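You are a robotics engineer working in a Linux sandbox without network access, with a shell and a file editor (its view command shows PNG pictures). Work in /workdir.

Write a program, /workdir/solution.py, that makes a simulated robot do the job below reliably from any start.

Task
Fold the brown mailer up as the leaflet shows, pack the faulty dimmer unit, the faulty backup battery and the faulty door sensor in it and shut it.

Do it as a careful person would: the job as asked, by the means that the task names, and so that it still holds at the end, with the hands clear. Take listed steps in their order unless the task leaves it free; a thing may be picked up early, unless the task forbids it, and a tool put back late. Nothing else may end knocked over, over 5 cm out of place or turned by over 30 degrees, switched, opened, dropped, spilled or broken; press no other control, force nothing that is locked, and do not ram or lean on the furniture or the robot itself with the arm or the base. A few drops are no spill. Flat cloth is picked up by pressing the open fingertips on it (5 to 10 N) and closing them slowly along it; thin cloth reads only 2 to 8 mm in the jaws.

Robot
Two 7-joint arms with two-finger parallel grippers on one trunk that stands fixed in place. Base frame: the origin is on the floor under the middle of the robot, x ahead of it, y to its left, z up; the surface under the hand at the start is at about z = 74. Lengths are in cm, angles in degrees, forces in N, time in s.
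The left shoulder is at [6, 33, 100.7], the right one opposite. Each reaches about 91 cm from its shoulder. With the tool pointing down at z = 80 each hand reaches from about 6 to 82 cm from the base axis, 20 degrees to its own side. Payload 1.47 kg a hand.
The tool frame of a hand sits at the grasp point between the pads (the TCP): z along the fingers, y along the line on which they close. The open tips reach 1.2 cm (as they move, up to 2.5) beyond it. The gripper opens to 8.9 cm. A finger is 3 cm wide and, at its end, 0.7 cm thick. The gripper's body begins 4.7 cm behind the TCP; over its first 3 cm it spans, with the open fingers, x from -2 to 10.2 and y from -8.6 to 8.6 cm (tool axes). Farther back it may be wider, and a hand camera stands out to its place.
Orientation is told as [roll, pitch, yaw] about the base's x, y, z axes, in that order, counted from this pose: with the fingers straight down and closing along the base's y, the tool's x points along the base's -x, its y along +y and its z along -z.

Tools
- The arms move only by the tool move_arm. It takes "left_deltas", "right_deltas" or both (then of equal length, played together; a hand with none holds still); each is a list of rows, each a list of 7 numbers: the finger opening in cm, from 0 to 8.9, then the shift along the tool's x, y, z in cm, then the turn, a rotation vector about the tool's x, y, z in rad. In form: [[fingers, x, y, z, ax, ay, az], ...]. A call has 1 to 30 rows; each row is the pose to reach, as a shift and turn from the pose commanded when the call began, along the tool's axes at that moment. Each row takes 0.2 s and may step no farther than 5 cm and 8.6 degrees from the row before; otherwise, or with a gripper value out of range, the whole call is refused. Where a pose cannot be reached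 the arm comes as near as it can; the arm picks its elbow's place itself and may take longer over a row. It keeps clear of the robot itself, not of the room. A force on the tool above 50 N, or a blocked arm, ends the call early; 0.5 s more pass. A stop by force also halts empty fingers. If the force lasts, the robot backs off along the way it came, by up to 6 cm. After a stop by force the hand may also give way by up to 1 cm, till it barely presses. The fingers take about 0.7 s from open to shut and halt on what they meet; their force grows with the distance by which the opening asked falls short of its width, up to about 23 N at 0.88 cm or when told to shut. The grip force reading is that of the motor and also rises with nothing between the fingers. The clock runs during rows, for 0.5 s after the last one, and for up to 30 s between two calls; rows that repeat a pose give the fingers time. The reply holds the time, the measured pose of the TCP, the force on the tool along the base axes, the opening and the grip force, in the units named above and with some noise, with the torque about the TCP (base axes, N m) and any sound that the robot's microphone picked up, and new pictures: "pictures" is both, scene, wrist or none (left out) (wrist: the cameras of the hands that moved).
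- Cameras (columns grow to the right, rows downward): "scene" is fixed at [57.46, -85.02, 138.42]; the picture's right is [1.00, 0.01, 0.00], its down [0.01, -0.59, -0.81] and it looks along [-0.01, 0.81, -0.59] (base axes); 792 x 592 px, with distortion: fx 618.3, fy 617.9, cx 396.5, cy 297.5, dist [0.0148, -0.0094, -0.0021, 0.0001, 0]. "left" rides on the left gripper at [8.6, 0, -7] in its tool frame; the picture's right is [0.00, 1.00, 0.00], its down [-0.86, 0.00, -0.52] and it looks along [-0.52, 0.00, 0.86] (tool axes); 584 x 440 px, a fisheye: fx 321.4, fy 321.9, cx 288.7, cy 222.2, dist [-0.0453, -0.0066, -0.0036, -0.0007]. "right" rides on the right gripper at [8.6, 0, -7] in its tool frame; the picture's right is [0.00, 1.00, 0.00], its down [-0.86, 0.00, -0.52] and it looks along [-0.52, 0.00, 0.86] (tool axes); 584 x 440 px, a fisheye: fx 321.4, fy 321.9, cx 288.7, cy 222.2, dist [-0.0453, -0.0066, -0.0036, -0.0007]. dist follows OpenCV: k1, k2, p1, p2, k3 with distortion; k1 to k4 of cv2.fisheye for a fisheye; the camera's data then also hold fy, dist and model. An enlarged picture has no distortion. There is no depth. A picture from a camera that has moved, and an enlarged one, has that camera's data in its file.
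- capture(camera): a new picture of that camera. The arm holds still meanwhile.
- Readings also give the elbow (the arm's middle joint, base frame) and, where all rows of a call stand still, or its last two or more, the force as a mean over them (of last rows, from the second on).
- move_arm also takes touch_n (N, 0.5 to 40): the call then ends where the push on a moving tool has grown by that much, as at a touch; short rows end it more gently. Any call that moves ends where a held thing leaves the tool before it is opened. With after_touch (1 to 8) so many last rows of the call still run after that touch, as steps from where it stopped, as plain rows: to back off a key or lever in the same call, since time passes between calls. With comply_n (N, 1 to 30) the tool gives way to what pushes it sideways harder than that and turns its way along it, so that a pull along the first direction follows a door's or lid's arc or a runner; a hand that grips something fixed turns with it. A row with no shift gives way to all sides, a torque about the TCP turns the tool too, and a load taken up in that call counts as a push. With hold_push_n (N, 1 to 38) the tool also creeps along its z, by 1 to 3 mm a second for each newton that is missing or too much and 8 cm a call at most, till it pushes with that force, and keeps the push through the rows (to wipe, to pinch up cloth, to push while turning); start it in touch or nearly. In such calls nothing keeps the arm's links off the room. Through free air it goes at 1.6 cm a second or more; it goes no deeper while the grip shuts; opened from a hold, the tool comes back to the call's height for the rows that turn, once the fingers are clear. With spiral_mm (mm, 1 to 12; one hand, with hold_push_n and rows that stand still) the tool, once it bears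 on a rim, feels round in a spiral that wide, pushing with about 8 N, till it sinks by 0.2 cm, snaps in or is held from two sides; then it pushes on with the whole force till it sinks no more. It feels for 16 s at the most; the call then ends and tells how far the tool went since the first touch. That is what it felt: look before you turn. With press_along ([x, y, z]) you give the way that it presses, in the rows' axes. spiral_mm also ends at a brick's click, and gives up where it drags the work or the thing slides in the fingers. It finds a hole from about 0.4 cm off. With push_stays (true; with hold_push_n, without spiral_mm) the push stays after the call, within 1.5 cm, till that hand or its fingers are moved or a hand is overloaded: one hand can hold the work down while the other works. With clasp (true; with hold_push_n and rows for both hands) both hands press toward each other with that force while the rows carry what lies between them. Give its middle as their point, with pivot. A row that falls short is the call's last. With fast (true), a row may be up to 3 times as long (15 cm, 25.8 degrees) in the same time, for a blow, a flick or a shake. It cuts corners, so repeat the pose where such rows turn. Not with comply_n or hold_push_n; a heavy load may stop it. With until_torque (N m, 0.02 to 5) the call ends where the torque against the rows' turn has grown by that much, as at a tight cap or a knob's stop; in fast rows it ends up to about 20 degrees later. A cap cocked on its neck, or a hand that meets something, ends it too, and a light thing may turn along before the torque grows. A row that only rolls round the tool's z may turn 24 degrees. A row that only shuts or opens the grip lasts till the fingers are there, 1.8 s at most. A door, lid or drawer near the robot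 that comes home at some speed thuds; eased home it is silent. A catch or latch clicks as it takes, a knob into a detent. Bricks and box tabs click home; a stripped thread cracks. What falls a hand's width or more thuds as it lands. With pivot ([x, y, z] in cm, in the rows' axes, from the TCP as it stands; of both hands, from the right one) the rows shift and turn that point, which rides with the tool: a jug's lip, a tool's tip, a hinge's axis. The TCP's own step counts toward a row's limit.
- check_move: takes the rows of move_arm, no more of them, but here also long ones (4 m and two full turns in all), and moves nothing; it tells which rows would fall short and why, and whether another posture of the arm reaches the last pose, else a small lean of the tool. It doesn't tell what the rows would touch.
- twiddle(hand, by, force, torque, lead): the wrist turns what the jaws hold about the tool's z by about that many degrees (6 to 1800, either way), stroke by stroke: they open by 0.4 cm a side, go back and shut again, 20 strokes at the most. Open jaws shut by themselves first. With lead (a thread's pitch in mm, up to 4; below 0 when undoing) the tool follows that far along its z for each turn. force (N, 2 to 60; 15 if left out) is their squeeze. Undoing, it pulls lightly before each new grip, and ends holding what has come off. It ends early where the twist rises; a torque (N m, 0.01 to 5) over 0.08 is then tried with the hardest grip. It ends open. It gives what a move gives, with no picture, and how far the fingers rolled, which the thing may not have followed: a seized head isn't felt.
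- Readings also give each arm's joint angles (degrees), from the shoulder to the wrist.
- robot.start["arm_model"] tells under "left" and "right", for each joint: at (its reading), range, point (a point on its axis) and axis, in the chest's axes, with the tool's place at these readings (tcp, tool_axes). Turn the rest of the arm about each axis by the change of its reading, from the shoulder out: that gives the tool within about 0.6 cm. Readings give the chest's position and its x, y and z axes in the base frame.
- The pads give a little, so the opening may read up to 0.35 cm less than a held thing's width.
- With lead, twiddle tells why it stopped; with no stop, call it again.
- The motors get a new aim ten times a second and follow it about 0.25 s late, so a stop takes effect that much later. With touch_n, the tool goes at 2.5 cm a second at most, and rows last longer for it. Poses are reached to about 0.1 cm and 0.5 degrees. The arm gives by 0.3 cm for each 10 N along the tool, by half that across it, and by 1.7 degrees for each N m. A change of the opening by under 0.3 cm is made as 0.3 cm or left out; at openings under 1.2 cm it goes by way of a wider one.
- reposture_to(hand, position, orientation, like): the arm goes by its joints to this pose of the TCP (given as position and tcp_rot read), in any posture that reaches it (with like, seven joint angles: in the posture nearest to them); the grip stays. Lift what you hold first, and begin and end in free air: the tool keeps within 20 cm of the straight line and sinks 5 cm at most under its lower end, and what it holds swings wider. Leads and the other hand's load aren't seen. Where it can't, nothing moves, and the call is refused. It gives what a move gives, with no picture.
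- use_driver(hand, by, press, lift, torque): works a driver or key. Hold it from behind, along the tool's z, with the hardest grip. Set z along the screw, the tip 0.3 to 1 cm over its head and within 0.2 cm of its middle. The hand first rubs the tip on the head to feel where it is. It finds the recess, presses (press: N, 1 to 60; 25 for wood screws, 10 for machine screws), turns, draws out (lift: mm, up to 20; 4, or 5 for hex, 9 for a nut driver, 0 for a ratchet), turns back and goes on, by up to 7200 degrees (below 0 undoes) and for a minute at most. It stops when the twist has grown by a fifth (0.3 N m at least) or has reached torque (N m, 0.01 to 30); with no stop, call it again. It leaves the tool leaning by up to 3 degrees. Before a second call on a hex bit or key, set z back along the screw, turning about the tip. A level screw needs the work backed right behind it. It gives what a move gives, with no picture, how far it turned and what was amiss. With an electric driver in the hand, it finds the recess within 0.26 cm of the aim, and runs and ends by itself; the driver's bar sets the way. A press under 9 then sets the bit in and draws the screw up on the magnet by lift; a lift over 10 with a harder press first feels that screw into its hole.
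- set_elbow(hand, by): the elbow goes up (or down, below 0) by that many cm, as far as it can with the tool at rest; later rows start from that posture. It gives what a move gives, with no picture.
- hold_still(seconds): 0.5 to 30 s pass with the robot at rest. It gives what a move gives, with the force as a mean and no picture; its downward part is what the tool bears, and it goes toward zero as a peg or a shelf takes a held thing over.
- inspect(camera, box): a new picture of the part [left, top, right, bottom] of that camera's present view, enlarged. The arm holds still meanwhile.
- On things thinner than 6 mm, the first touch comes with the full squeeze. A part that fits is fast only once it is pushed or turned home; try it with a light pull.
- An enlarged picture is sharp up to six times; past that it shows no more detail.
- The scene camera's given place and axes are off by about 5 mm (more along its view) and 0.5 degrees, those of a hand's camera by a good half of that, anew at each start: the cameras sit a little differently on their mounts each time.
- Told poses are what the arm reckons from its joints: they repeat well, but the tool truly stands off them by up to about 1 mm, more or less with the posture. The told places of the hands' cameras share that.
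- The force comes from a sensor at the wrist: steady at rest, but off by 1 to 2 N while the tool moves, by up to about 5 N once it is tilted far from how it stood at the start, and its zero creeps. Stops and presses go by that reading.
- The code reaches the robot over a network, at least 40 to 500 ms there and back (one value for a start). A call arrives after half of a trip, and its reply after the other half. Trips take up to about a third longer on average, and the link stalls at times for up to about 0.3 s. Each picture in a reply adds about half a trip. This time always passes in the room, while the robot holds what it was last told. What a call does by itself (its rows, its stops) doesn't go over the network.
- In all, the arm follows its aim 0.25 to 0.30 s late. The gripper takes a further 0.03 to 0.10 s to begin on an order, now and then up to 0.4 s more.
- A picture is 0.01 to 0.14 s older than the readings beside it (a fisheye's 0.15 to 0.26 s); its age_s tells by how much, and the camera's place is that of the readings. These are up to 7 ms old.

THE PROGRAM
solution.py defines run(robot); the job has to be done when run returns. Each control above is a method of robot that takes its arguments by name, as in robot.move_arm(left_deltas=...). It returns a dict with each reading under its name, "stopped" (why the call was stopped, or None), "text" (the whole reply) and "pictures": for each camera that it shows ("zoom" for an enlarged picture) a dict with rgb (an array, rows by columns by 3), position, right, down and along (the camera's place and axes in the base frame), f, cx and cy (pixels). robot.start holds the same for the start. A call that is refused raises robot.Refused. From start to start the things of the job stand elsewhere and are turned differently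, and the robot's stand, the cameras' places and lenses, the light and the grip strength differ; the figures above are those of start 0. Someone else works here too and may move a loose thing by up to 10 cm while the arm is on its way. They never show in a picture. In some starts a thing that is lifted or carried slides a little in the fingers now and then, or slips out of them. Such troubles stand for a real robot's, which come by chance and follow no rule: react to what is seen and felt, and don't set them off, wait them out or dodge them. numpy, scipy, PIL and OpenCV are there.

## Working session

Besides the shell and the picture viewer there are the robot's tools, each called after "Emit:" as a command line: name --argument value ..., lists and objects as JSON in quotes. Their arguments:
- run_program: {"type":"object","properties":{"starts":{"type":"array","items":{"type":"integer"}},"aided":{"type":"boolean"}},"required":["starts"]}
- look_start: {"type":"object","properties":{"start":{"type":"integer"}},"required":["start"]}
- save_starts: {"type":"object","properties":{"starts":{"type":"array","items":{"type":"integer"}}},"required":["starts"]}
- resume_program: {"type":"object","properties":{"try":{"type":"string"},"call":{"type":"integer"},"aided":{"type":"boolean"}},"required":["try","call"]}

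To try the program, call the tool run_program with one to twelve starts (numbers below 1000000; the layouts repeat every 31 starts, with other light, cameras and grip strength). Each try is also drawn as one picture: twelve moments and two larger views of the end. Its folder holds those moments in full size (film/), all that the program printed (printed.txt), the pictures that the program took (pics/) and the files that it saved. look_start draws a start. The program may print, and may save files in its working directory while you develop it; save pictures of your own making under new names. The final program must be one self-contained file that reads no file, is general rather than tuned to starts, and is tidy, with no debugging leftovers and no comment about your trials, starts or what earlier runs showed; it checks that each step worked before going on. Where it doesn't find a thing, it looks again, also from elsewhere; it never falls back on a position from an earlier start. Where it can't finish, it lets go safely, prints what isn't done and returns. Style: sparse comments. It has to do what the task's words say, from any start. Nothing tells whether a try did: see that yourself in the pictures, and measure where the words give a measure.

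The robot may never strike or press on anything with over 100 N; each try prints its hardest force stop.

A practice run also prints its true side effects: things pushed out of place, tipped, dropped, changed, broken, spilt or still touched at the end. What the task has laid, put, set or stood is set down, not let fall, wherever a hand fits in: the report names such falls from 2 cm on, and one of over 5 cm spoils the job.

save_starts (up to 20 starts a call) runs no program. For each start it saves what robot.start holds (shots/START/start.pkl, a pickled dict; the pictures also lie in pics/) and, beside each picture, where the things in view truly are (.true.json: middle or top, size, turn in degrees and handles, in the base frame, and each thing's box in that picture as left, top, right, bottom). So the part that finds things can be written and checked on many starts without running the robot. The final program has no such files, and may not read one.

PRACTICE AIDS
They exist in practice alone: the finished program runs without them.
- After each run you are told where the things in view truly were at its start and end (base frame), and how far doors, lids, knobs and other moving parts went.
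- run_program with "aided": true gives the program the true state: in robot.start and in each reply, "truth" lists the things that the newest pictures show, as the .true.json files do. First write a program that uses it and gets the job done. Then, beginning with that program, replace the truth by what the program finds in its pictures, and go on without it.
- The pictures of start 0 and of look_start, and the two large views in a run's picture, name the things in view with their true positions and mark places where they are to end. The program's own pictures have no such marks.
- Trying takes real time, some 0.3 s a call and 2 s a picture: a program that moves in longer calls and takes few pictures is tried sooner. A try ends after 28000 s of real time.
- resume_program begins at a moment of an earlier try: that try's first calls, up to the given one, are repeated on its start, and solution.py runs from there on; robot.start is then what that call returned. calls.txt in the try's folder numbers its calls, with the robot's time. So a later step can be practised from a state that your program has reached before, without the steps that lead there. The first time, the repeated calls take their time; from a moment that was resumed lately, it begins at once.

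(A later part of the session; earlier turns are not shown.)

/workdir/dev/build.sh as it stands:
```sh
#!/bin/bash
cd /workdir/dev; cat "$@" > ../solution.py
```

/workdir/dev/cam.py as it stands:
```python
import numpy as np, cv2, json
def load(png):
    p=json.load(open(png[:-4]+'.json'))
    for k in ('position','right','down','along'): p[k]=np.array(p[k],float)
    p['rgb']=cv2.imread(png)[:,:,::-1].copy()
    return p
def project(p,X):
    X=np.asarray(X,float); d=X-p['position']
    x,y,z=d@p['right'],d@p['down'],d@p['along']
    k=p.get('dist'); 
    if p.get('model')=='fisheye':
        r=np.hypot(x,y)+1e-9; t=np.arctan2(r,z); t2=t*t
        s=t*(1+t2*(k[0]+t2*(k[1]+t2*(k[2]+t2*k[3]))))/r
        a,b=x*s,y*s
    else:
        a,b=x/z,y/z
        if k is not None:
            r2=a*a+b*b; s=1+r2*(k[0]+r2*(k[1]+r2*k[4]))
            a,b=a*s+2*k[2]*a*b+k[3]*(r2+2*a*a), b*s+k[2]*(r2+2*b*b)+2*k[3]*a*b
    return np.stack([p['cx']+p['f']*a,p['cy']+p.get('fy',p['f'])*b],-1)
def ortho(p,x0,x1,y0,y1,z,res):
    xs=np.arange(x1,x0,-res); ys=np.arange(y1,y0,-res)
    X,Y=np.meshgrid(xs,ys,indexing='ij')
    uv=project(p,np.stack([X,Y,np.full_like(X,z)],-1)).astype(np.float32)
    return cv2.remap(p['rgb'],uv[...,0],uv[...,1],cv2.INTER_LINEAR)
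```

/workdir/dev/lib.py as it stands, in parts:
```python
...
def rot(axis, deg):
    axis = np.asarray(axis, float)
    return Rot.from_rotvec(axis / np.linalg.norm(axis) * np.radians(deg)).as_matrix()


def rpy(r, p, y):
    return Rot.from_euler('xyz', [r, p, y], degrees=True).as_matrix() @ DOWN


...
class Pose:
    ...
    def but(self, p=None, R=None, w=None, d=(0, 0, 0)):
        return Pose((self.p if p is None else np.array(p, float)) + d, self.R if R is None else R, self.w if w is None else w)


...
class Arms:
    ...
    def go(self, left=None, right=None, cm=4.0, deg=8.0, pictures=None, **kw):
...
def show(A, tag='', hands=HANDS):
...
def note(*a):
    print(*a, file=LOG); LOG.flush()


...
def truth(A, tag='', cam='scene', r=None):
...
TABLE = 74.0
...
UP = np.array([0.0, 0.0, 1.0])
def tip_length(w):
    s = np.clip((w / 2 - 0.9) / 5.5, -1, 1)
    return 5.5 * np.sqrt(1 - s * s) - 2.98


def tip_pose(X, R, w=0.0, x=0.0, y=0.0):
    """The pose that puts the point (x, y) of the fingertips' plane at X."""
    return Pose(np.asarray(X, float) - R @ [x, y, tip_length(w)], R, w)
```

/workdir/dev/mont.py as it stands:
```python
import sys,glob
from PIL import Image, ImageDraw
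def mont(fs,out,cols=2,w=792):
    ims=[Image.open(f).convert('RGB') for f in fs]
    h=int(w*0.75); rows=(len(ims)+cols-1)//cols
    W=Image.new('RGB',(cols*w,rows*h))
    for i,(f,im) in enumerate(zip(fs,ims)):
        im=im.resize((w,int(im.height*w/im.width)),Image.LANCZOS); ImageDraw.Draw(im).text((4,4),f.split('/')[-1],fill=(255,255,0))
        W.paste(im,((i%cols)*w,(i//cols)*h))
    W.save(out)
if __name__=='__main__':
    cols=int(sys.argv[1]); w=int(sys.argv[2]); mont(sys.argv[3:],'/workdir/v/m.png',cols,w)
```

Emit:
run_program --starts '[13]' --aided true

```text
start 13: the program ran to its end; ended at 163 s after 79 calls; force stops 0; side effects: returns box right side is still touched; picture: runs/006_start13/film.png
truly, at the start (base frame, cm): brown mailer middle [52.3, 3.9, 74.1], turned -90.0 degrees; faulty dimmer unit middle [59.7, 32.6, 74.9], turned -98.0 degrees; brown mailer inside top [52.7, 3.9, 74.3], turned -90.0 degrees; faulty backup battery middle [68.5, 33.3, 74.8], turned 136.0 degrees; faulty door sensor middle [63.1, -23.9, 74.8], turned -87.0 degrees; brown mailer right front ear middle [43.3, -6.9, 74.1], turned to -0.0 degrees (shut 90.0, open 0.0); brown mailer right outer wall middle [52.2, -8.6, 74.1], turned to -0.0 degrees (shut 90.0, open 0.0); brown mailer right wall top middle [52.2, -12.6, 74.1], turned to 0.0 degrees (shut 90.0, open 0.0); brown mailer right inner wall middle [52.2, -16.5, 74.1], turned to 0.0 degrees (shut 90.0, open 0.0); brown mailer front wall middle [43.3, 4.0, 74.1], turned to -0.0 degrees (shut 90.0, open 0.0); brown mailer right back ear middle [61.2, -7.1, 74.1], turned to 0.0 degrees (shut 90.0, open 0.0); brown mailer left front ear middle [43.5, 14.9, 74.1], turned to -0.0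 degrees (shut 90.0, open 0.0); brown mailer left wall top middle [52.4, 20.4, 74.1], turned to 0.0 degrees (shut 90.0, open 0.0); brown mailer left inner wall middle [52.4, 24.3, 74.1], turned to 0.0 degrees (shut 90.0, open 0.0); brown mailer left outer wall middle [52.4, 16.4, 74.1], turned to -0.0 degrees (shut 90.0, open 0.0); brown mailer back wall middle [61.4, 3.8, 74.1], turned to -0.0 degrees (shut 90.0, open 0.0)
truly, at the end (base frame, cm): brown mailer middle [55.1, 3.9, 74.1], turned -99.0 degrees; faulty dimmer unit middle [59.7, 32.7, 74.9], turned -98.0 degrees; brown mailer inside top [55.5, 3.8, 74.3], turned -99.0 degrees; faulty backup battery middle [68.5, 33.3, 74.8], turned 136.0 degrees; faulty door sensor middle [63.1, -23.9, 74.8], turned -87.0 degrees; brown mailer right outer wall middle [53.2, -8.4, 74.1], turned to -0.1 degrees (shut 90.0, open 0.0); brown mailer right wall top middle [52.5, -12.4, 74.1], turned to 1.1 degrees (shut 90.0, open 0.0); brown mailer front wall middle [46.1, 5.3, 74.2], turned to 0.0 degrees (shut 90.0, open 0.0); brown mailer right inner wall middle [51.9, -16.3, 74.2], turned to 0.1 degrees (shut 90.0, open 0.0); brown mailer right front ear middle [44.6, -5.5, 74.2], turned to 0.4 degrees (shut 90.0, open 0.0); brown mailer right back ear middle [62.2, -8.2, 74.2], turned to 0.5 degrees (shut 90.0, open 0.0); brown mailer left front ear middle [47.9, 16.0, 74.2], turned to -0.0 degrees (shut 90.0, open 0.0); brown mailer back wall middle [64.0, 2.5, 74.1], turned to -0.0 degrees (shut 90.0, open 0.0); brown mailer left outer wall middle [57.0, 16.3, 74.2], turned to 0.3 degrees (shut 90.0, open 0.0); brown mailer right lid wing middle [71.1, -9.1, 74.2], turned to 1.1 degrees (shut 90.0, open 0.0); brown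 mailer left wall top middle [57.6, 20.2, 74.2], turned to 1.1 degrees (shut 90.0, open 0.0)
truly, parts that move: brown mailer right front ear turns from 90 (shut) to 0 (open) degrees: -0 at the start, -0 to 6 on the way, 0.4 at the end; brown mailer right outer wall turns from 90 (shut) to 0 (open) degrees: -0 at the start, -0.1 to 11.9 on the way, -0.1 at the end; brown mailer right wall top turns from 90 (shut) to 0 (open) degrees: 0 at the start, 0 to 6.4 on the way, 1.1 at the end; brown mailer right inner wall turns from 90 (shut) to 0 (open) degrees: 0 at the start, 0 to 0.1 on the way, 0.1 at the end; brown mailer front wall turns from 90 (shut) to 0 (open) degrees: -0 at the start, -0 to 12.5 on the way, 0 at the end; brown mailer right back ear turns from 90 (shut) to 0 (open) degrees: 0 at the start, 0 to 7.5 on the way, 0.5 at the end; brown mailer left front ear turns from 90 (shut) to 0 (open) degrees: -0 at the start, -0 to -0 on the way, -0 at the end; brown mailer left wall top turns from 90 (shut) to 0 (open) degrees: 0 at the start, 0 to 1.3 on the way, 1.1 at the end
```

```bash
cd /workdir; cut -c1-220 runs/006_start13/log.txt | head -32;  python3 dev/mont.py 2 792 runs/006_start13/pics/*zoom.png
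```

```text
 t=3.2 | L [30.1, 54.89, 99.99] e0.15 0.2d F[-0.5, -0.2, -0.3] w0.0 | R [52.03, 9.91, 90.08] e0.12 0.1d F[0.0, 0.1, 0.1] w0.0 
 t=5.7 | L [30.09, 54.89, 100.0] e0.14 0.2d F[-0.4, -0.4, -0.1] w0.0 | R [52.07, 10.02, 90.0] e0.07 0.1d F[-0.3, -0.1, 0.2] w0.0 
[35.0, 0.1, 0.0]
 t=9.9 | L [30.1, 54.89, 99.99] e0.15 0.2d F[-0.2, -0.3, -0.2] w0.0 | R [52.05, 9.94, 90.0] e0.08 0.2d F[-0.3, -0.3, 0.2] w0.0 
[0.2, 34.9, -89.9]
 t=12.2 | L [30.1, 54.89, 99.99] e0.15 0.2d F[-0.2, -0.2, -0.2] w0.0 | R [52.05, 9.94, 89.99] e0.08 0.2d F[-0.3, -0.2, 0.1] w4.51 
[0.2, 34.9, -89.9]
 t=14.6 | L [30.1, 54.89, 99.99] e0.15 0.2d F[-0.1, -0.3, -0.3] w0.0 | R [52.05, 9.94, 89.99] e0.08 0.2d F[-0.2, -0.1, 0.4] w8.88 
[0.2, 34.9, -89.9]
 t=21.2 | L [30.1, 54.9, 99.99] e0.14 0.2d F[0.5, -0.1, 0.1] w0.0 | R [52.34, -9.88, 77.77] e0.07 0.1d F[-0.2, 0.4, 0.1] w0.0 
hold t=23.9 | L [30.07, 54.89, 100.0] e0.13 0.2d F[0.4, -0.2, 0.0] w0.0 | R [52.49, -9.86, 77.04] e0.78 0.2d F[-4.6, -1.5, 14.7] w0.0 
 t=34.8 | L [38.57, 6.91, 71.4] e0.04 0.1d F[-0.5, -0.4, -1.1] w0.0 | R [52.52, -9.85, 77.04] e0.79 0.3d F[-3.9, -1.0, 14.4] w0.0 
[3.3, 34.8, 46.7, 147.8, -123.4, 65.0, 155.4]
   T  box [52.4, 4.0, 74.1] -90.0 tilt 0 Bw=0 Fw=-0 LFe=-0 Low=-0 Lwt=0 RBe=0 RFe=0 Riw=-0 RlidW=0 Row=-0 Rwt=0
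phi -15 t=37.5 | L [38.74, 6.85, 73.15] e0.05 0.1d F[-1.3, -0.1, -0.8] w0.0 | R [52.53, -9.85, 77.04] e0.79 0.3d F[-4.0, -0.9, 14.2] w0.0 
phi 0 t=39.0 | L [38.6, 6.83, 74.54] e0.09 0.2d F[-1.6, -0.5, -1.8] w0.0 | R [52.53, -9.83, 77.01] e0.82 0.2d F[-4.8, -1.2, 15.5] w0.0 
phi 15 t=40.5 | L [38.73, 6.92, 75.92] e0.08 0.2d F[-0.7, -0.4, -2.5] w0.0 | R [52.57, -9.79, 77.04] e0.81 0.3d F[-4.0, -0.8, 14.4] w0.0 
phi 30 t=42.0 | L [39.23, 6.92, 77.31] e0.07 0.1d F[-2.5, 0.4, -2.5] w0.0 | R [52.7, -9.76, 77.15] e0.77 0.5d F[-1.9, -0.1, 14.3] w0.0 
   T at 30 box [53.1, 3.8, 76.5] -92.0 tilt 13 Bw=1 Fw=9 LFe=-0 Low=-0 Lwt=-0 RBe=7 RFe=6 Riw=-0 RlidW=4 Row=10 Rwt=4
 t=46.4 | L [39.34, 6.83, 71.82] e0.08 0.2d F[-1.0, -0.3, -0.6] w0.0 | R [52.7, -9.75, 77.04] e0.86 0.6d F[-1.9, 0.7, 14.6] w0.0 
   T released box [53.1, 4.0, 74.4] -92.0 tilt 2 Bw=-0 Fw=1 LFe=-0 Low=2 Lwt=1 RBe=2 RFe=2 Riw=-0 RlidW=2 Row=2 Rwt=2
phi -15 t=48.2 | L [38.81, 6.87, 73.16] e0.07 0.1d F[-0.5, -0.8, -1.0] w0.0 | R [52.7, -9.75, 77.04] e0.86 0.6d F[-1.7, 0.9, 14.2] w0.0 
phi 0 t=49.7 | L [38.55, 6.85, 74.59] e0.05 0.2d F[-1.2, -0.6, -0.6] w0.0 | R [52.7, -9.75, 77.04] e0.86 0.6d F[-1.7, 0.7, 14.1] w0.0 
phi 15 t=51.2 | L [38.72, 6.88, 75.98] e0.04 0.3d F[-2.9, 0.9, -2.5] w0.0 | R [52.72, -9.74, 77.05] e0.86 0.6d F[-1.1, 1.0, 14.0] w0.0 
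phi 30 t=52.7 | L [39.23, 6.95, 77.31] e0.09 0.3d F[-3.3, 0.9, -2.7] w0.0 | R [52.81, -9.71, 77.11] e0.87 0.9d F[0.3, 1.3, 14.8] w0.0 
phi 45 t=54.3 | L [40.07, 6.95, 78.43] e0.12 0.2d F[-3.5, 1.3, -2.5] w0.0 | R [52.94, -9.78, 77.18] e0.89 1.0d F[0.9, 0.7, 15.7] w0.0 
phi 60 t=55.7 | L [41.19, 7.0, 79.19] e0.22 0.3d F[-4.5, 1.7, -2.0] w0.0 | R [53.04, -9.78, 77.24] e0.93 1.2d F[3.0, 0.8, 15.5] w0.0 
   T at 60 box [55.1, 3.4, 77.7] -99.0 tilt 18 Bw=2 Fw=12 LFe=-0 Low=0 Lwt=1 RBe=8 RFe=6 Riw=0 RlidW=5 Row=12 Rwt=6
 t=60.8 | L [38.74, 6.85, 73.14] e0.05 0.2d F[-0.7, -0.3, -0.6] w0.0 | R [52.99, -9.79, 77.07] e1.00 1.1d F[2.9, 0.4, 14.6] w0.0 
   T released box [55.1, 3.9, 74.2] -99.0 tilt 0 Bw=-0 Fw=0 LFe=-0 Low=0 RBe=0 RFe=0 Riw=0 RlidW=1 Row=-0 Rwt=1 lid=0
phi 0 t=62.7 | L [38.6, 6.92, 74.52] e0.07 0.1d F[-0.7, -0.4, -0.6] w0.0 | R [52.99, -9.79, 77.07] e1.00 1.1d F[2.4, 0.1, 15.1] w0.0 
phi 15 t=64.2 | L [38.8, 6.88, 75.97] e0.06 0.2d F[-0.5, 0.0, -1.2] w0.0 | R [52.99, -9.79, 77.07] e1.00 1.1d F[2.4, -0.3, 15.3] w0.0 
```

View /workdir/v/m.png

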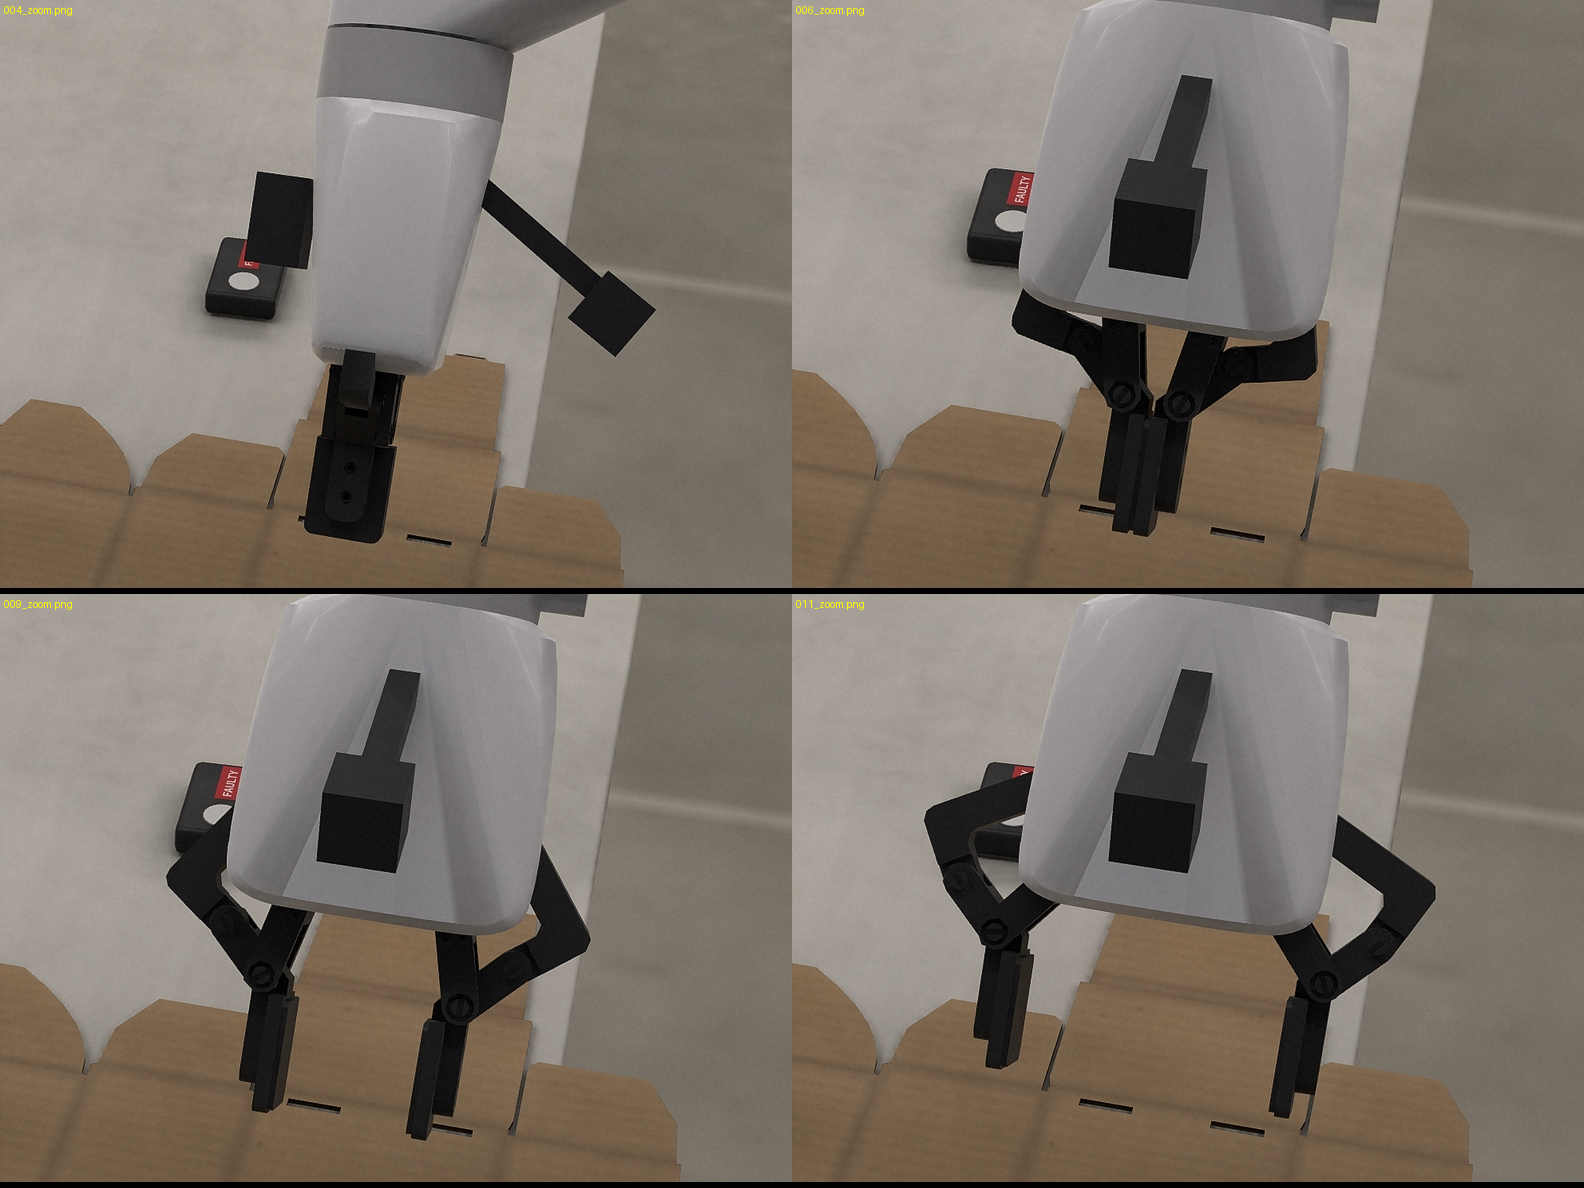

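View /workdir/runs/006_start13/film.png

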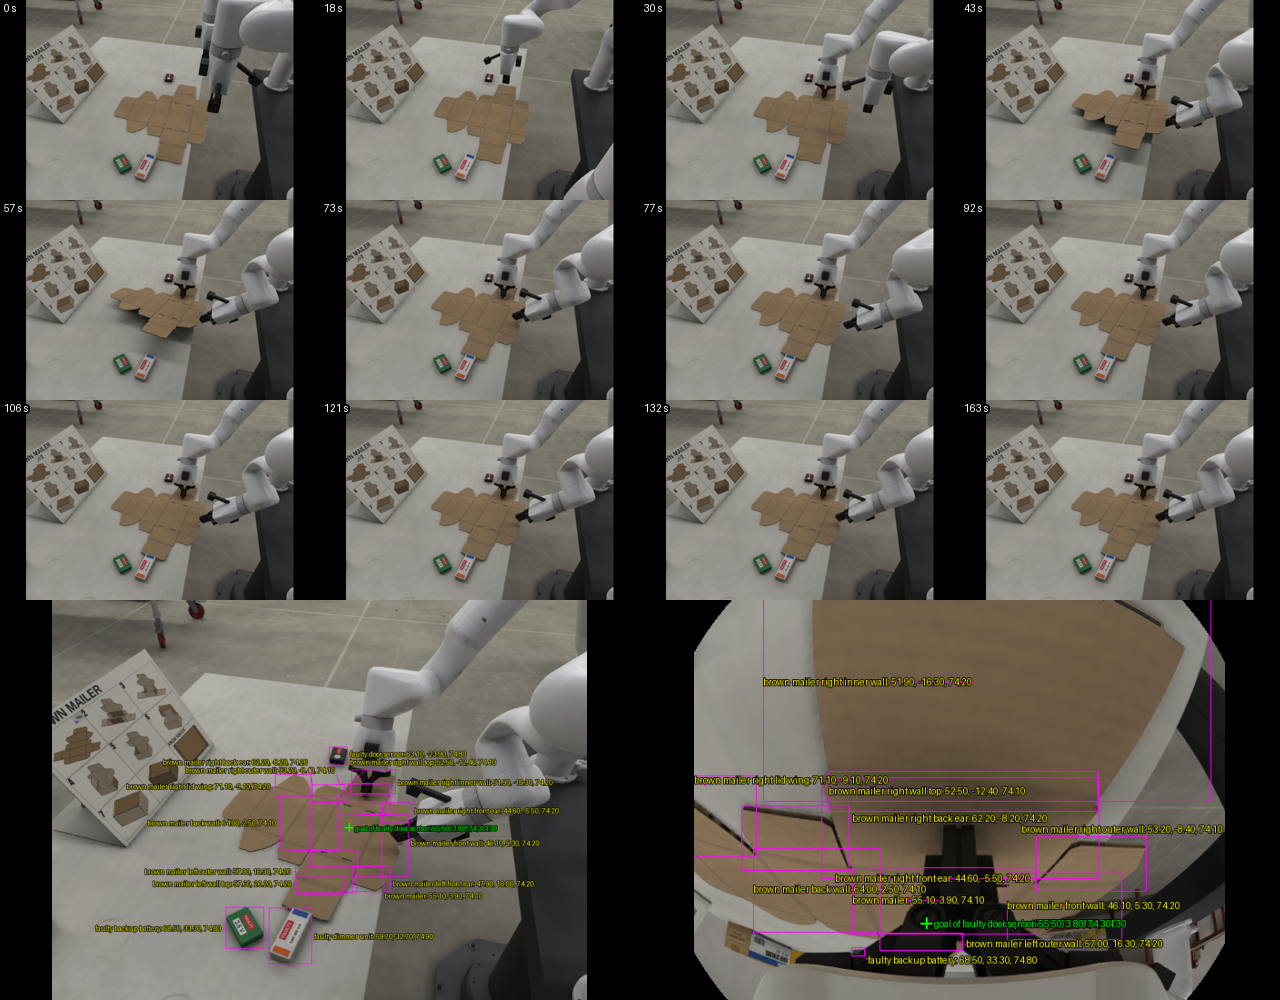

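```bash
cd /workdir/dev && cat > e4.py <<'E'

def run(robot):
    A = Arms(robot)
    A.go(left=Pose([34, 30, 100], rpy(0, 0, 90), 0), right=Pose([55, -10, 95], rpy(0, 0, -90), 6)); show(A)
    Rh = rot([0, 1, 0], 20) @ rpy(0, 0, -180)
    A.go(right=tip_pose([55.3, 3.9, 84], Rh, 6), left=Pose([30, 20, 92], rpy(0, 0, 180), 0))
    A.go(right=tip_pose([55.3, 3.9, 75.3], Rh, 6)); show(A)
    A.go(right=[A.cmd['right']] * 10, hold_push_n=25, push_stays=True, press_along=list(Rh.T @ -UP)); show(A, 'hold')
    R = rot([0, 1, 0], -50) @ rpy(0, 0, 180)
    H = np.array([46.9, 3.9, 74.15])
    def C(phi, r=5.5):
        a = np.radians(phi)
        return tip_pose(H + r * np.array([-np.cos(a), 0, np.sin(a)]), R, x=1.5)
    A.go(left=[C(0, 11).but(d=(0, 0, 8)), C(0, 11).but(d=(0, 0, -3)), C(-30, 6.3)]); show(A); note(A.last['left_joint angles'])
    A.go(left=[A.cmd['left']] * 4); show(A, 'zero')
    last = -30
    for top in (30, 60, 90, 110, 130, 150):
        for ph in range(top - 15 * ((top - last - 1) // 15), top + 1, 15):
            A.go(left=[C(ph - 7.5), C(ph), C(ph), C(ph), C(ph)]); show(A, f'phi {ph}', ['left']); note('      ', A.last.get('left_mean force'))
        truth(A, f'at {top}')
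        last = max(-30, top - 75)
        A.go(left=[C(p) for p in range(top, last - 1, -5)]); show(A)
        truth(A, 'released')
    robot.hold_still(seconds=10)
    truth(A, 'after 10')
    robot.hold_still(seconds=30)
    truth(A, 'after 40')
E
./build.sh lib.py e4.py
```

```text
(no output)
```

Emit:
run_program --starts '[13]' --aided true

```text
start 13: the program ran to its end; ended at 150 s after 66 calls; force stops 0; side effects: returns box is still touched; picture: runs/007_start13/film.png
truly, at the start (base frame, cm): brown mailer middle [52.3, 3.9, 74.1], turned -90.0 degrees; faulty dimmer unit middle [59.7, 32.6, 74.9], turned -98.0 degrees; brown mailer inside top [52.7, 3.9, 74.3], turned -90.0 degrees; faulty backup battery middle [68.5, 33.3, 74.8], turned 136.0 degrees; faulty door sensor middle [63.1, -23.9, 74.8], turned -87.0 degrees; brown mailer right front ear middle [43.3, -6.9, 74.1], turned to -0.0 degrees (shut 90.0, open 0.0); brown mailer right outer wall middle [52.2, -8.6, 74.1], turned to -0.0 degrees (shut 90.0, open 0.0); brown mailer right wall top middle [52.2, -12.6, 74.1], turned to 0.0 degrees (shut 90.0, open 0.0); brown mailer right inner wall middle [52.2, -16.5, 74.1], turned to 0.0 degrees (shut 90.0, open 0.0); brown mailer front wall middle [43.3, 4.0, 74.1], turned to -0.0 degrees (shut 90.0, open 0.0); brown mailer right back ear middle [61.2, -7.1, 74.1], turned to 0.0 degrees (shut 90.0, open 0.0); brown mailer left front ear middle [43.5, 14.9, 74.1], turned to -0.0 degrees (shut 90.0, open 0.0); brown mailer left wall top middle [52.4, 20.4, 74.1], turned to 0.0 degrees (shut 90.0, open 0.0); brown mailer left inner wall middle [52.4, 24.3, 74.1], turned to 0.0 degrees (shut 90.0, open 0.0);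 brown mailer left outer wall middle [52.4, 16.4, 74.1], turned to -0.0 degrees (shut 90.0, open 0.0); brown mailer back wall middle [61.4, 3.8, 74.1], turned to -0.0 degrees (shut 90.0, open 0.0)
truly, at the end (base frame, cm): brown mailer middle [53.0, 4.2, 74.1], turned -89.0 degrees; faulty dimmer unit middle [59.8, 32.8, 74.9], turned -98.0 degrees; brown mailer inside top [53.4, 4.2, 74.3], turned -89.0 degrees; faulty backup battery middle [68.5, 33.3, 74.8], turned 136.0 degrees; faulty door sensor middle [63.1, -23.9, 74.8], turned -87.0 degrees; brown mailer front wall middle [46.9, 4.1, 77.7], turned to 78.0 degrees (shut 90.0, open 0.0); brown mailer back wall middle [62.1, 4.2, 74.5], turned to 6.0 degrees (shut 90.0, open 0.0); brown mailer right front ear middle [46.9, -6.8, 77.6], turned to -2.7 degrees (shut 90.0, open 0.0); brown mailer left front ear middle [46.7, 15.0, 77.6], turned to -2.7 degrees (shut 90.0, open 0.0); brown mailer left back ear middle [61.8, 15.1, 74.5], turned to 0.1 degrees (shut 90.0, open 0.0); brown mailer right back ear middle [62.0, -6.7, 74.5], turned to 0.1 degrees (shut 90.0, open 0.0); brown mailer left outer wall middle [52.9, 16.7, 74.2], turned to 0.2 degrees (shut 90.0, open 0.0); brown mailer right outer wall middle [53.1, -8.3, 74.2], turned to 0.2 degrees (shut 90.0, open 0.0); brown mailer lid middle [70.9, 4.3, 75.4], turned to -0.4 degrees (shut 90.0, open 0.0); brown mailer left wall top middle [52.8, 20.6, 74.2], turned to -0.1 degrees (shut 90.0, open 0.0); brown mailer right wall top middle [53.2, -12.3, 74.2], turned to -0.0 degrees (shut 90.0, open 0.0)
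truly, parts that move: brown mailer right front ear turns from 90 (shut) to 0 (open) degrees: -0 at the start, -15.7 to -0 on the way, -2.7 at the end; brown mailer right outer wall turns from 90 (shut) to 0 (open) degrees: -0 at the start, -0 to 2.8 on the way, 0.2 at the end; brown mailer right wall top turns from 90 (shut) to 0 (open) degrees: 0 at the start, 0 to 0 on the way, -0 at the end; brown mailer right inner wall turns from 90 (shut) to 0 (open) degrees: 0 at the start, 0 to 0 on the way, 0 at the end; brown mailer front wall turns from 90 (shut) to 0 (open) degrees: -0 at the start, -0 to 142.6 on the way, 78 at the end; brown mailer right back ear turns from 90 (shut) to 0 (open) degrees: 0 at the start, 0 to 0.1 on the way, 0.1 at the end; brown mailer left front ear turns from 90 (shut) to 0 (open) degrees: -0 at the start, -15.7 to -0 on the way, -2.7 at the end; brown mailer left wall top turns from 90 (shut) to 0 (open) degrees: 0 at the start, -0.2 to 0 on the way, -0.1 at the end
```

```bash
cd /workdir; cat > dev/lg.sh <<'E'
#!/bin/bash
d=$(ls -d /workdir/runs/*/ | sort | tail -1); echo $d; cut -c1-${1:-200} $d/log.txt; tail -5 $d/printed.txt | cut -c1-300
E
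chmod +x dev/lg.sh; dev/lg.sh | sed 's/ t=[0-9.]* | L.*w0.0 $//' | paste -s -d'\n' | sed -e ':a;N;$!ba;s/\n       / /g'
```

```text
/workdir/runs/007_start13/
 t=3.2 | L [33.95, 30.03, 99.96] e0.07 0.3d F[0.0, -0.2, 0.0] w0.0 | R [54.99, -9.99, 94.94] e0.06 0.2d F[-0.3, 0.1, -0.2] w6.0 
 t=7.6 | L [30.01, 20.0, 92.02] e0.02 0.3d F[-0.2, -0.1, -0.1] w0.0 | R [56.09, 3.96, 77.3] e0.10 0.2d F[0.2, 0.0, 0.2] w6.0 
hold t=10.3 | L [29.97, 19.99, 92.03] e0.04 0.3d F[-0.3, 0.0, 0.1] w0.0 | R [56.15, 4.1, 76.65] e0.67 0.9d F[-8.4, -4.2, 24.8] w6.27 
 t=14.2 | L [38.55, 3.89, 71.46] e0.07 0.0d F[-0.9, -0.2, -0.7] w0.0 | R [56.18, 4.1, 76.65] e0.68 0.9d F[-8.0, -4.2, 24.6] w6.27 
[8.5, 36.7, 45.7, 143.4, -119.9, 65.5, 153.9]
zero t=15.7 | L [38.53, 3.89, 71.49] e0.10 0.1d F[-0.9, -0.4, -0.5] w0.0 | R [56.18, 4.11, 76.65] e0.68 0.9d F[-7.6, -3.8, 24.5] w6.27 
phi -15 [-0.85, -0.52, -0.62]
phi 0 [-1.87, -0.22, -2.01]
phi 15 [-2.9, 0.24, -2.24]
phi 30 [-4.56, 0.75, -1.83]
   T at 30 box [52.6, 4.0, 74.9] -90.0 tilt 8 Bw=8 Fw=10 LBe=0 LFe=0 Low=1 Lwt=-0 RBe=0 RFe=-0 Row=1 Rwt=-0 lid=-0
 t=26.3 | L [39.22, 3.88, 71.79] e0.09 0.1d F[-0.4, -0.7, -0.7] w0.0 | R [56.27, 4.1, 76.63] e0.72 0.9d F[-5.4, -3.4, 23.5] w6.27 
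   T released box [52.6, 4.0, 74.1] -90.0 tilt 0 Bw=0 Fw=1 LBe=0 LFe=0 Low=1 Lwt=-0 RBe=0 RFe=-0 Row=1 Rwt=-0 lid=-0
phi -15 [-1.17, -0.28, -0.55]
phi 0 [-2.25, -0.23, -2.22]
phi 15 [-3.7, 0.67, -1.98]
phi 30 [-4.24, 1.09, -2.3]
phi 45 [-4.77, 0.52, -1.26]
phi 60 [-4.09, 0.37, -1.24]
   T at 60 box [52.9, 4.0, 75.7] -90.0 tilt 17 Bw=17 Fw=13 LBe=0 LFe=0 Low=2 Lwt=-0 RBe=0 RFe=-0 Row=3 Rwt=-0 lid=-0
 t=41.0 | L [38.7, 3.91, 73.14] e0.05 0.1d F[-0.2, 0.0, -0.6] w0.0 | R [56.39, 4.11, 76.62] e0.78 1.0d F[-4.8, -3.6, 24.0] w6.27 
   T released box [52.7, 4.0, 74.1] -90.0 tilt 0 Bw=3 Fw=1 LBe=0 LFe=0 Low=1 Lwt=-0 RBe=0 RFe=-0 Row=1 Rwt=-0 lid=-0
phi 0 [-1.18, 1.19, -1.83]
phi 15 [-2.78, 1.45, -2.23]
phi 30 [-4.51, 1.2, -1.88]
phi 45 [-4.53, 0.9, -2.14]
phi 60 [-4.13, -0.06, -1.61]
phi 75 [-4.35, 0.41, -2.26]
phi 90 [-9.95, -0.2, -3.58]
   T at 90 box [53.1, 4.0, 75.9] -90.0 tilt 19 Bw=19 Fw=25 LBe=0 LFe=0 Low=3 Lwt=-0 RBe=0 RFe=-0 Row=3 Rwt=-0 lid=0
 t=57.4 | L [38.68, 3.89, 75.98] e0.07 0.0d F[-0.5, 1.0, -1.3] w0.0 | R [56.6, 4.06, 76.59] e0.91 1.4d F[-1.2, -2.7, 23.8] w6.32 
   T released box [52.8, 4.0, 74.2] -90.0 tilt 1 Bw=5 Fw=15 LBe=0 LFe=0 Low=1 Lwt=-0 RBe=0 RFe=-0 Row=1 Rwt=-0 lid=-0
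phi 20 [-1.5, -0.37, -1.61]
phi 35 [-3.48, 0.04, -1.31]
phi 50 [-3.55, -0.01, -1.04]
phi 65 [-3.31, 0.19, -2.17]
phi 80 [-5.84, -0.21, -2.88]
phi 95 [-11.75, -0.65, -3.59]
phi 110 [-17.72, -0.46, -2.7]
   T at 110 box [53.4, 4.0, 76.0] -89.0 tilt 20 Bw=20 Fw=35 LBe=0 LFe=0 Low=3 Lwt=-0 RBe=0 RFe=-0 Row=3 Rwt=-0 lid=0
 t=74.4 | L [39.49, 3.88, 77.71] e0.07 0.0d F[-0.8, -0.4, -0.5] w0.0 | R [56.92, 4.08, 76.63] e1.12 1.8d F[1.9, -2.6, 24.1] w6.27 
   T released box [53.1, 4.1, 74.5] -89.0 tilt 4 Bw=7 Fw=22 LBe=0 LFe=0 Low=2 Lwt=-0 RBe=0 RFe=-0 Row=2 Rwt=-0 lid=-0
phi 40 [-2.1, 0.39, -1.05]
phi 55 [-2.52, -0.59, -0.77]
phi 70 [-3.86, -0.89, -1.21]
phi 85 [-6.23, -0.64, -1.45]
phi 100 [-12.46, 0.21, -1.04]
phi 115 [-9.26, -0.55, 0.52]
phi 130 [-3.28, -0.68, 0.68]
   T at 130 box [53.1, 4.1, 74.1] -89.0 tilt 0 Bw=6 Fw=123 LBe=0 LFe=-1 Low=0 Lwt=-0 RBe=0 RFe=-1 Row=0 Rwt=-0 lid=-0
 t=90.8 | L [40.83, 3.86, 79.06] e0.09 0.0d F[-0.8, -0.1, -0.7] w0.0 | R [56.87, 4.09, 76.58] e1.12 1.9d F[3.2, -1.9, 23.7] w6.27 
   T released box [53.0, 4.1, 74.1] -89.0 tilt 0 Bw=6 Fw=65 LBe=0 LFe=-1 Low=0 Lwt=-0 RBe=0 RFe=-1 Row=0 Rwt=-0 lid=-0
phi 60 [-0.35, -0.51, -0.68]
phi 75 [-1.2, -0.29, -0.49]
phi 90 [-1.41, -0.99, -0.48]
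phi 105 [-2.58, -0.96, -0.43]
phi 120 [-1.95, 0.08, 1.16]
phi 135 [-1.82, -1.12, 1.93]
phi 150 [-14.5, 7.05, 23.31]
   T at 150 box [53.0, 4.1, 74.1] -89.0 tilt 0 Bw=6 Fw=143 LBe=0 LFe=-16 Low=0 Lwt=-0 RBe=0 RFe=-16 Row=0 Rwt=-0 lid=-0
 t=107.3 | L [42.48, 3.91, 79.92] e0.16 0.0d F[-0.6, -0.7, -0.8] w0.0 | R [56.86, 4.13, 76.57] e1.12 1.8d F[1.2, -3.0, 25.9] w6.32 
   T released box [53.0, 4.1, 74.1] -89.0 tilt 0 Bw=6 Fw=78 LBe=0 LFe=-3 Low=0 Lwt=-0 RBe=0 RFe=-3 Row=0 Rwt=-0 lid=-0
   T after 10 box [53.0, 4.1, 74.1] -89.0 tilt 0 Bw=6 Fw=78 LBe=0 LFe=-3 Low=0 Lwt=-0 RBe=0 RFe=-3 Row=0 Rwt=-0 lid=-0
   T after 40 box [53.0, 4.2, 74.1] -89.0 tilt 0 Bw=6 Fw=78 LBe=0 LFe=-3 Low=0 Lwt=-0 RBe=0 RFe=-3 Row=0 Rwt=-0 lid=-0
```

```bash
cd /workdir/dev
python3 - <<'E'
from cam import *
p=load('../runs/003_start21/pics/007_zoom.png')
c=np.array([68.6,-2.9]); a=np.radians(64.2)
res=0.035
us=np.arange(-25,25,res); vs=np.arange(31,-14,-res)
U,V=np.meshgrid(us,vs)
def mk(c,a):
    X=np.stack([c[0]+U*np.cos(a)-V*np.sin(a),c[1]+U*np.sin(a)+V*np.cos(a),np.full_like(U,74.3)],-1)
    uv=project(p,X).astype(np.float32)
    return cv2.remap(p['rgb'],uv[...,0],uv[...,1],cv2.INTER_CUBIC)
im=mk(c,a).copy()
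for u in range(-24,25,2):
    x=int((u+25)/res); cv2.line(im,(x,0),(x,im.shape[0]),(0,0,255) if u==0 else (90,90,200),1) if u%4==0 else 0; cv2.putText(im,str(u),(x-8,12),0,0.4,(255,255,0))
for v in range(-12,31,2):
    y=int((31-v)/res); cv2.line(im,(0,y),(im.shape[1],y),(90,90,200),1) if v%4==0 else 0; cv2.putText(im,str(v),(0,y+4),0,0.4,(255,255,0))
cv2.imwrite('../v/o.png',im[:,:,::-1])
E
```

```text
(no output)
```

View /workdir/v/o.png

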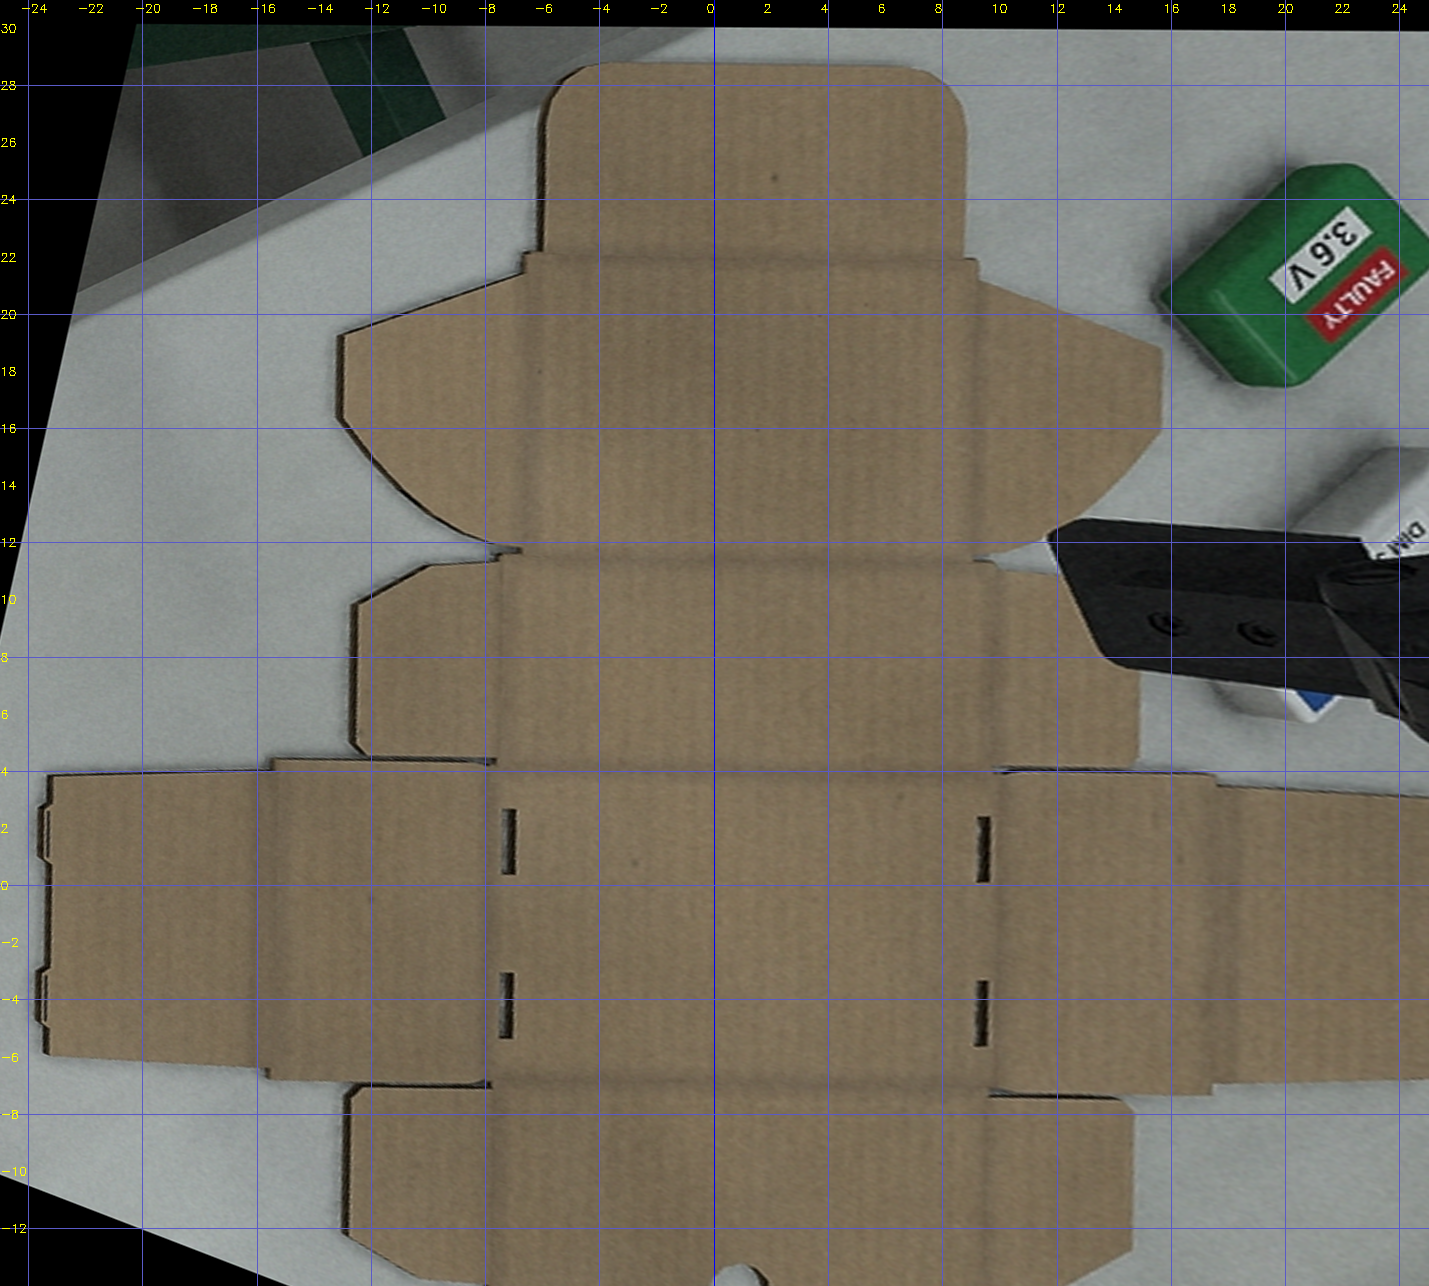

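```bash
cd /workdir/dev && cat >> lib.py <<'E'


def unit(v):
    v = np.asarray(v, float)
    return v / np.linalg.norm(v)


def orient(z, x):
    z = unit(z)
    x = unit(np.asarray(x, float) - z * np.dot(x, z))
    return np.column_stack([x, np.cross(z, x), z])


class Frame:
    def __init__(self, x, y, yaw):
        self.o, self.R, self.yaw = np.array([x, y, TABLE]), rot(UP, yaw), yaw

    def at(self, u, v, z):
        return self.o + self.R @ [u, v, z]

    def hand(self, lean_u, lean_v, cam):
        """Orientation whose wrist leans toward +u and +v by these angles, with the camera toward cam."""
        z = -unit([np.tan(np.radians(lean_u)), np.tan(np.radians(lean_v)), 1])
        return self.R @ orient(z, cam)


def hold(A, h, pose, n):
    A.go(**{h: [pose.but(d=(0, 0, 5)), pose.but(d=(0, 0, 0.5))]})
    A.go(**{h: [A.cmd[h]] * 7}, hold_push_n=n, push_stays=True, press_along=list(pose.R.T @ -UP))
    show(A, 'hold', [h])


def low(R, w=0.0, ys=None):
    """Tool (x, y) of the lowest corner of the fingertips."""
    return 1.3 * np.sign(-R[2, 0]) * (abs(R[2, 0]) > 1e-3), (w / 2 + 0.7) * np.sign(-R[2, 1]) * (abs(R[2, 1]) > 1e-3)
E
cat > e5.py <<'E'

def run(robot):
    A = Arms(robot)
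    F = Frame(52.3, 3.9, -90.4)
    A.go(left=Pose([50, 30, 100], rpy(0, 0, 180), 0), right=Pose([55, -20, 95], rpy(0, 0, -170), 0)); show(A)
    Rh = F.hand(-35, 0, [0, 1, 0])
    x, y = low(Rh)
    hold(A, 'left', tip_pose(F.at(1, 19, 0.3), Rh, 0, x, y), 25)
    for name, R, w, cx, cy in (('yface', F.hand(0, 0, [0, 1, 0]), 0, 0, 1), ('yface5', F.hand(5, 0, [0, 1, 0]), 0, 0, 1), ('xface', F.hand(0, 0, [1, 0, 0]), 0, -1.5, 0), ('pad', F.hand(15, 0, [0, 1, 0]), 8.9, 0, -1)):
        out = F.R[:, 0]
        sy = np.sign(R[:, 1] @ out)
        cy = 0 if cy == 0 else (-sy * 0.7 if w == 0 else sy * w / 2)
        P = tip_pose(F.at(15.2, 19, 0.8), R, w, cx, cy)
        A.go(right=[A.cmd['right'].but(d=(0, 0, 4)), P.but(d=(0, 0, 5)), P]); show(A, name, ['right'])
        A.go(right=P.but(d=(0, 0, -1.2)), cm=0.1, touch_n=2); show(A, 'table', ['right'])
        note('   contact z', (A.cmd['right'].p + R @ [cx, cy, tip_length(w)])[2] - TABLE)
        A.go(right=A.cmd['right'].but(d=(0, 0, 0.04)))
        A.go(right=A.cmd['right'].but(d=-out * 2), cm=0.1, touch_n=3); show(A, 'edge', ['right'])
        note('   contact u', (F.R.T @ (A.cmd['right'].p + R @ [cx, cy, tip_length(w)] - F.o)).round(2))
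        A.go(right=[A.cmd['right'].but(d=-out * 0.08)] * 3); show(A, 'preload', ['right'])
        P0 = A.cmd['right']
        def arc(ph, r=6.5):
            a = np.radians(ph)
            return P0.but(d=-out * r * (1 - np.cos(a)) + UP * r * np.sin(a))
        for ph in (5, 10, 20, 30):
            A.go(right=[arc(ph - 2.5), arc(ph), arc(ph)]); show(A, f'ph{ph}', ['right'])
        truth(A, name, 'right')
        A.go(right=[A.cmd['right'].but(d=out * 3)])
        truth(A, 'released', 'right')
E
./build.sh lib.py e5.py
```

```text
(no output)
```

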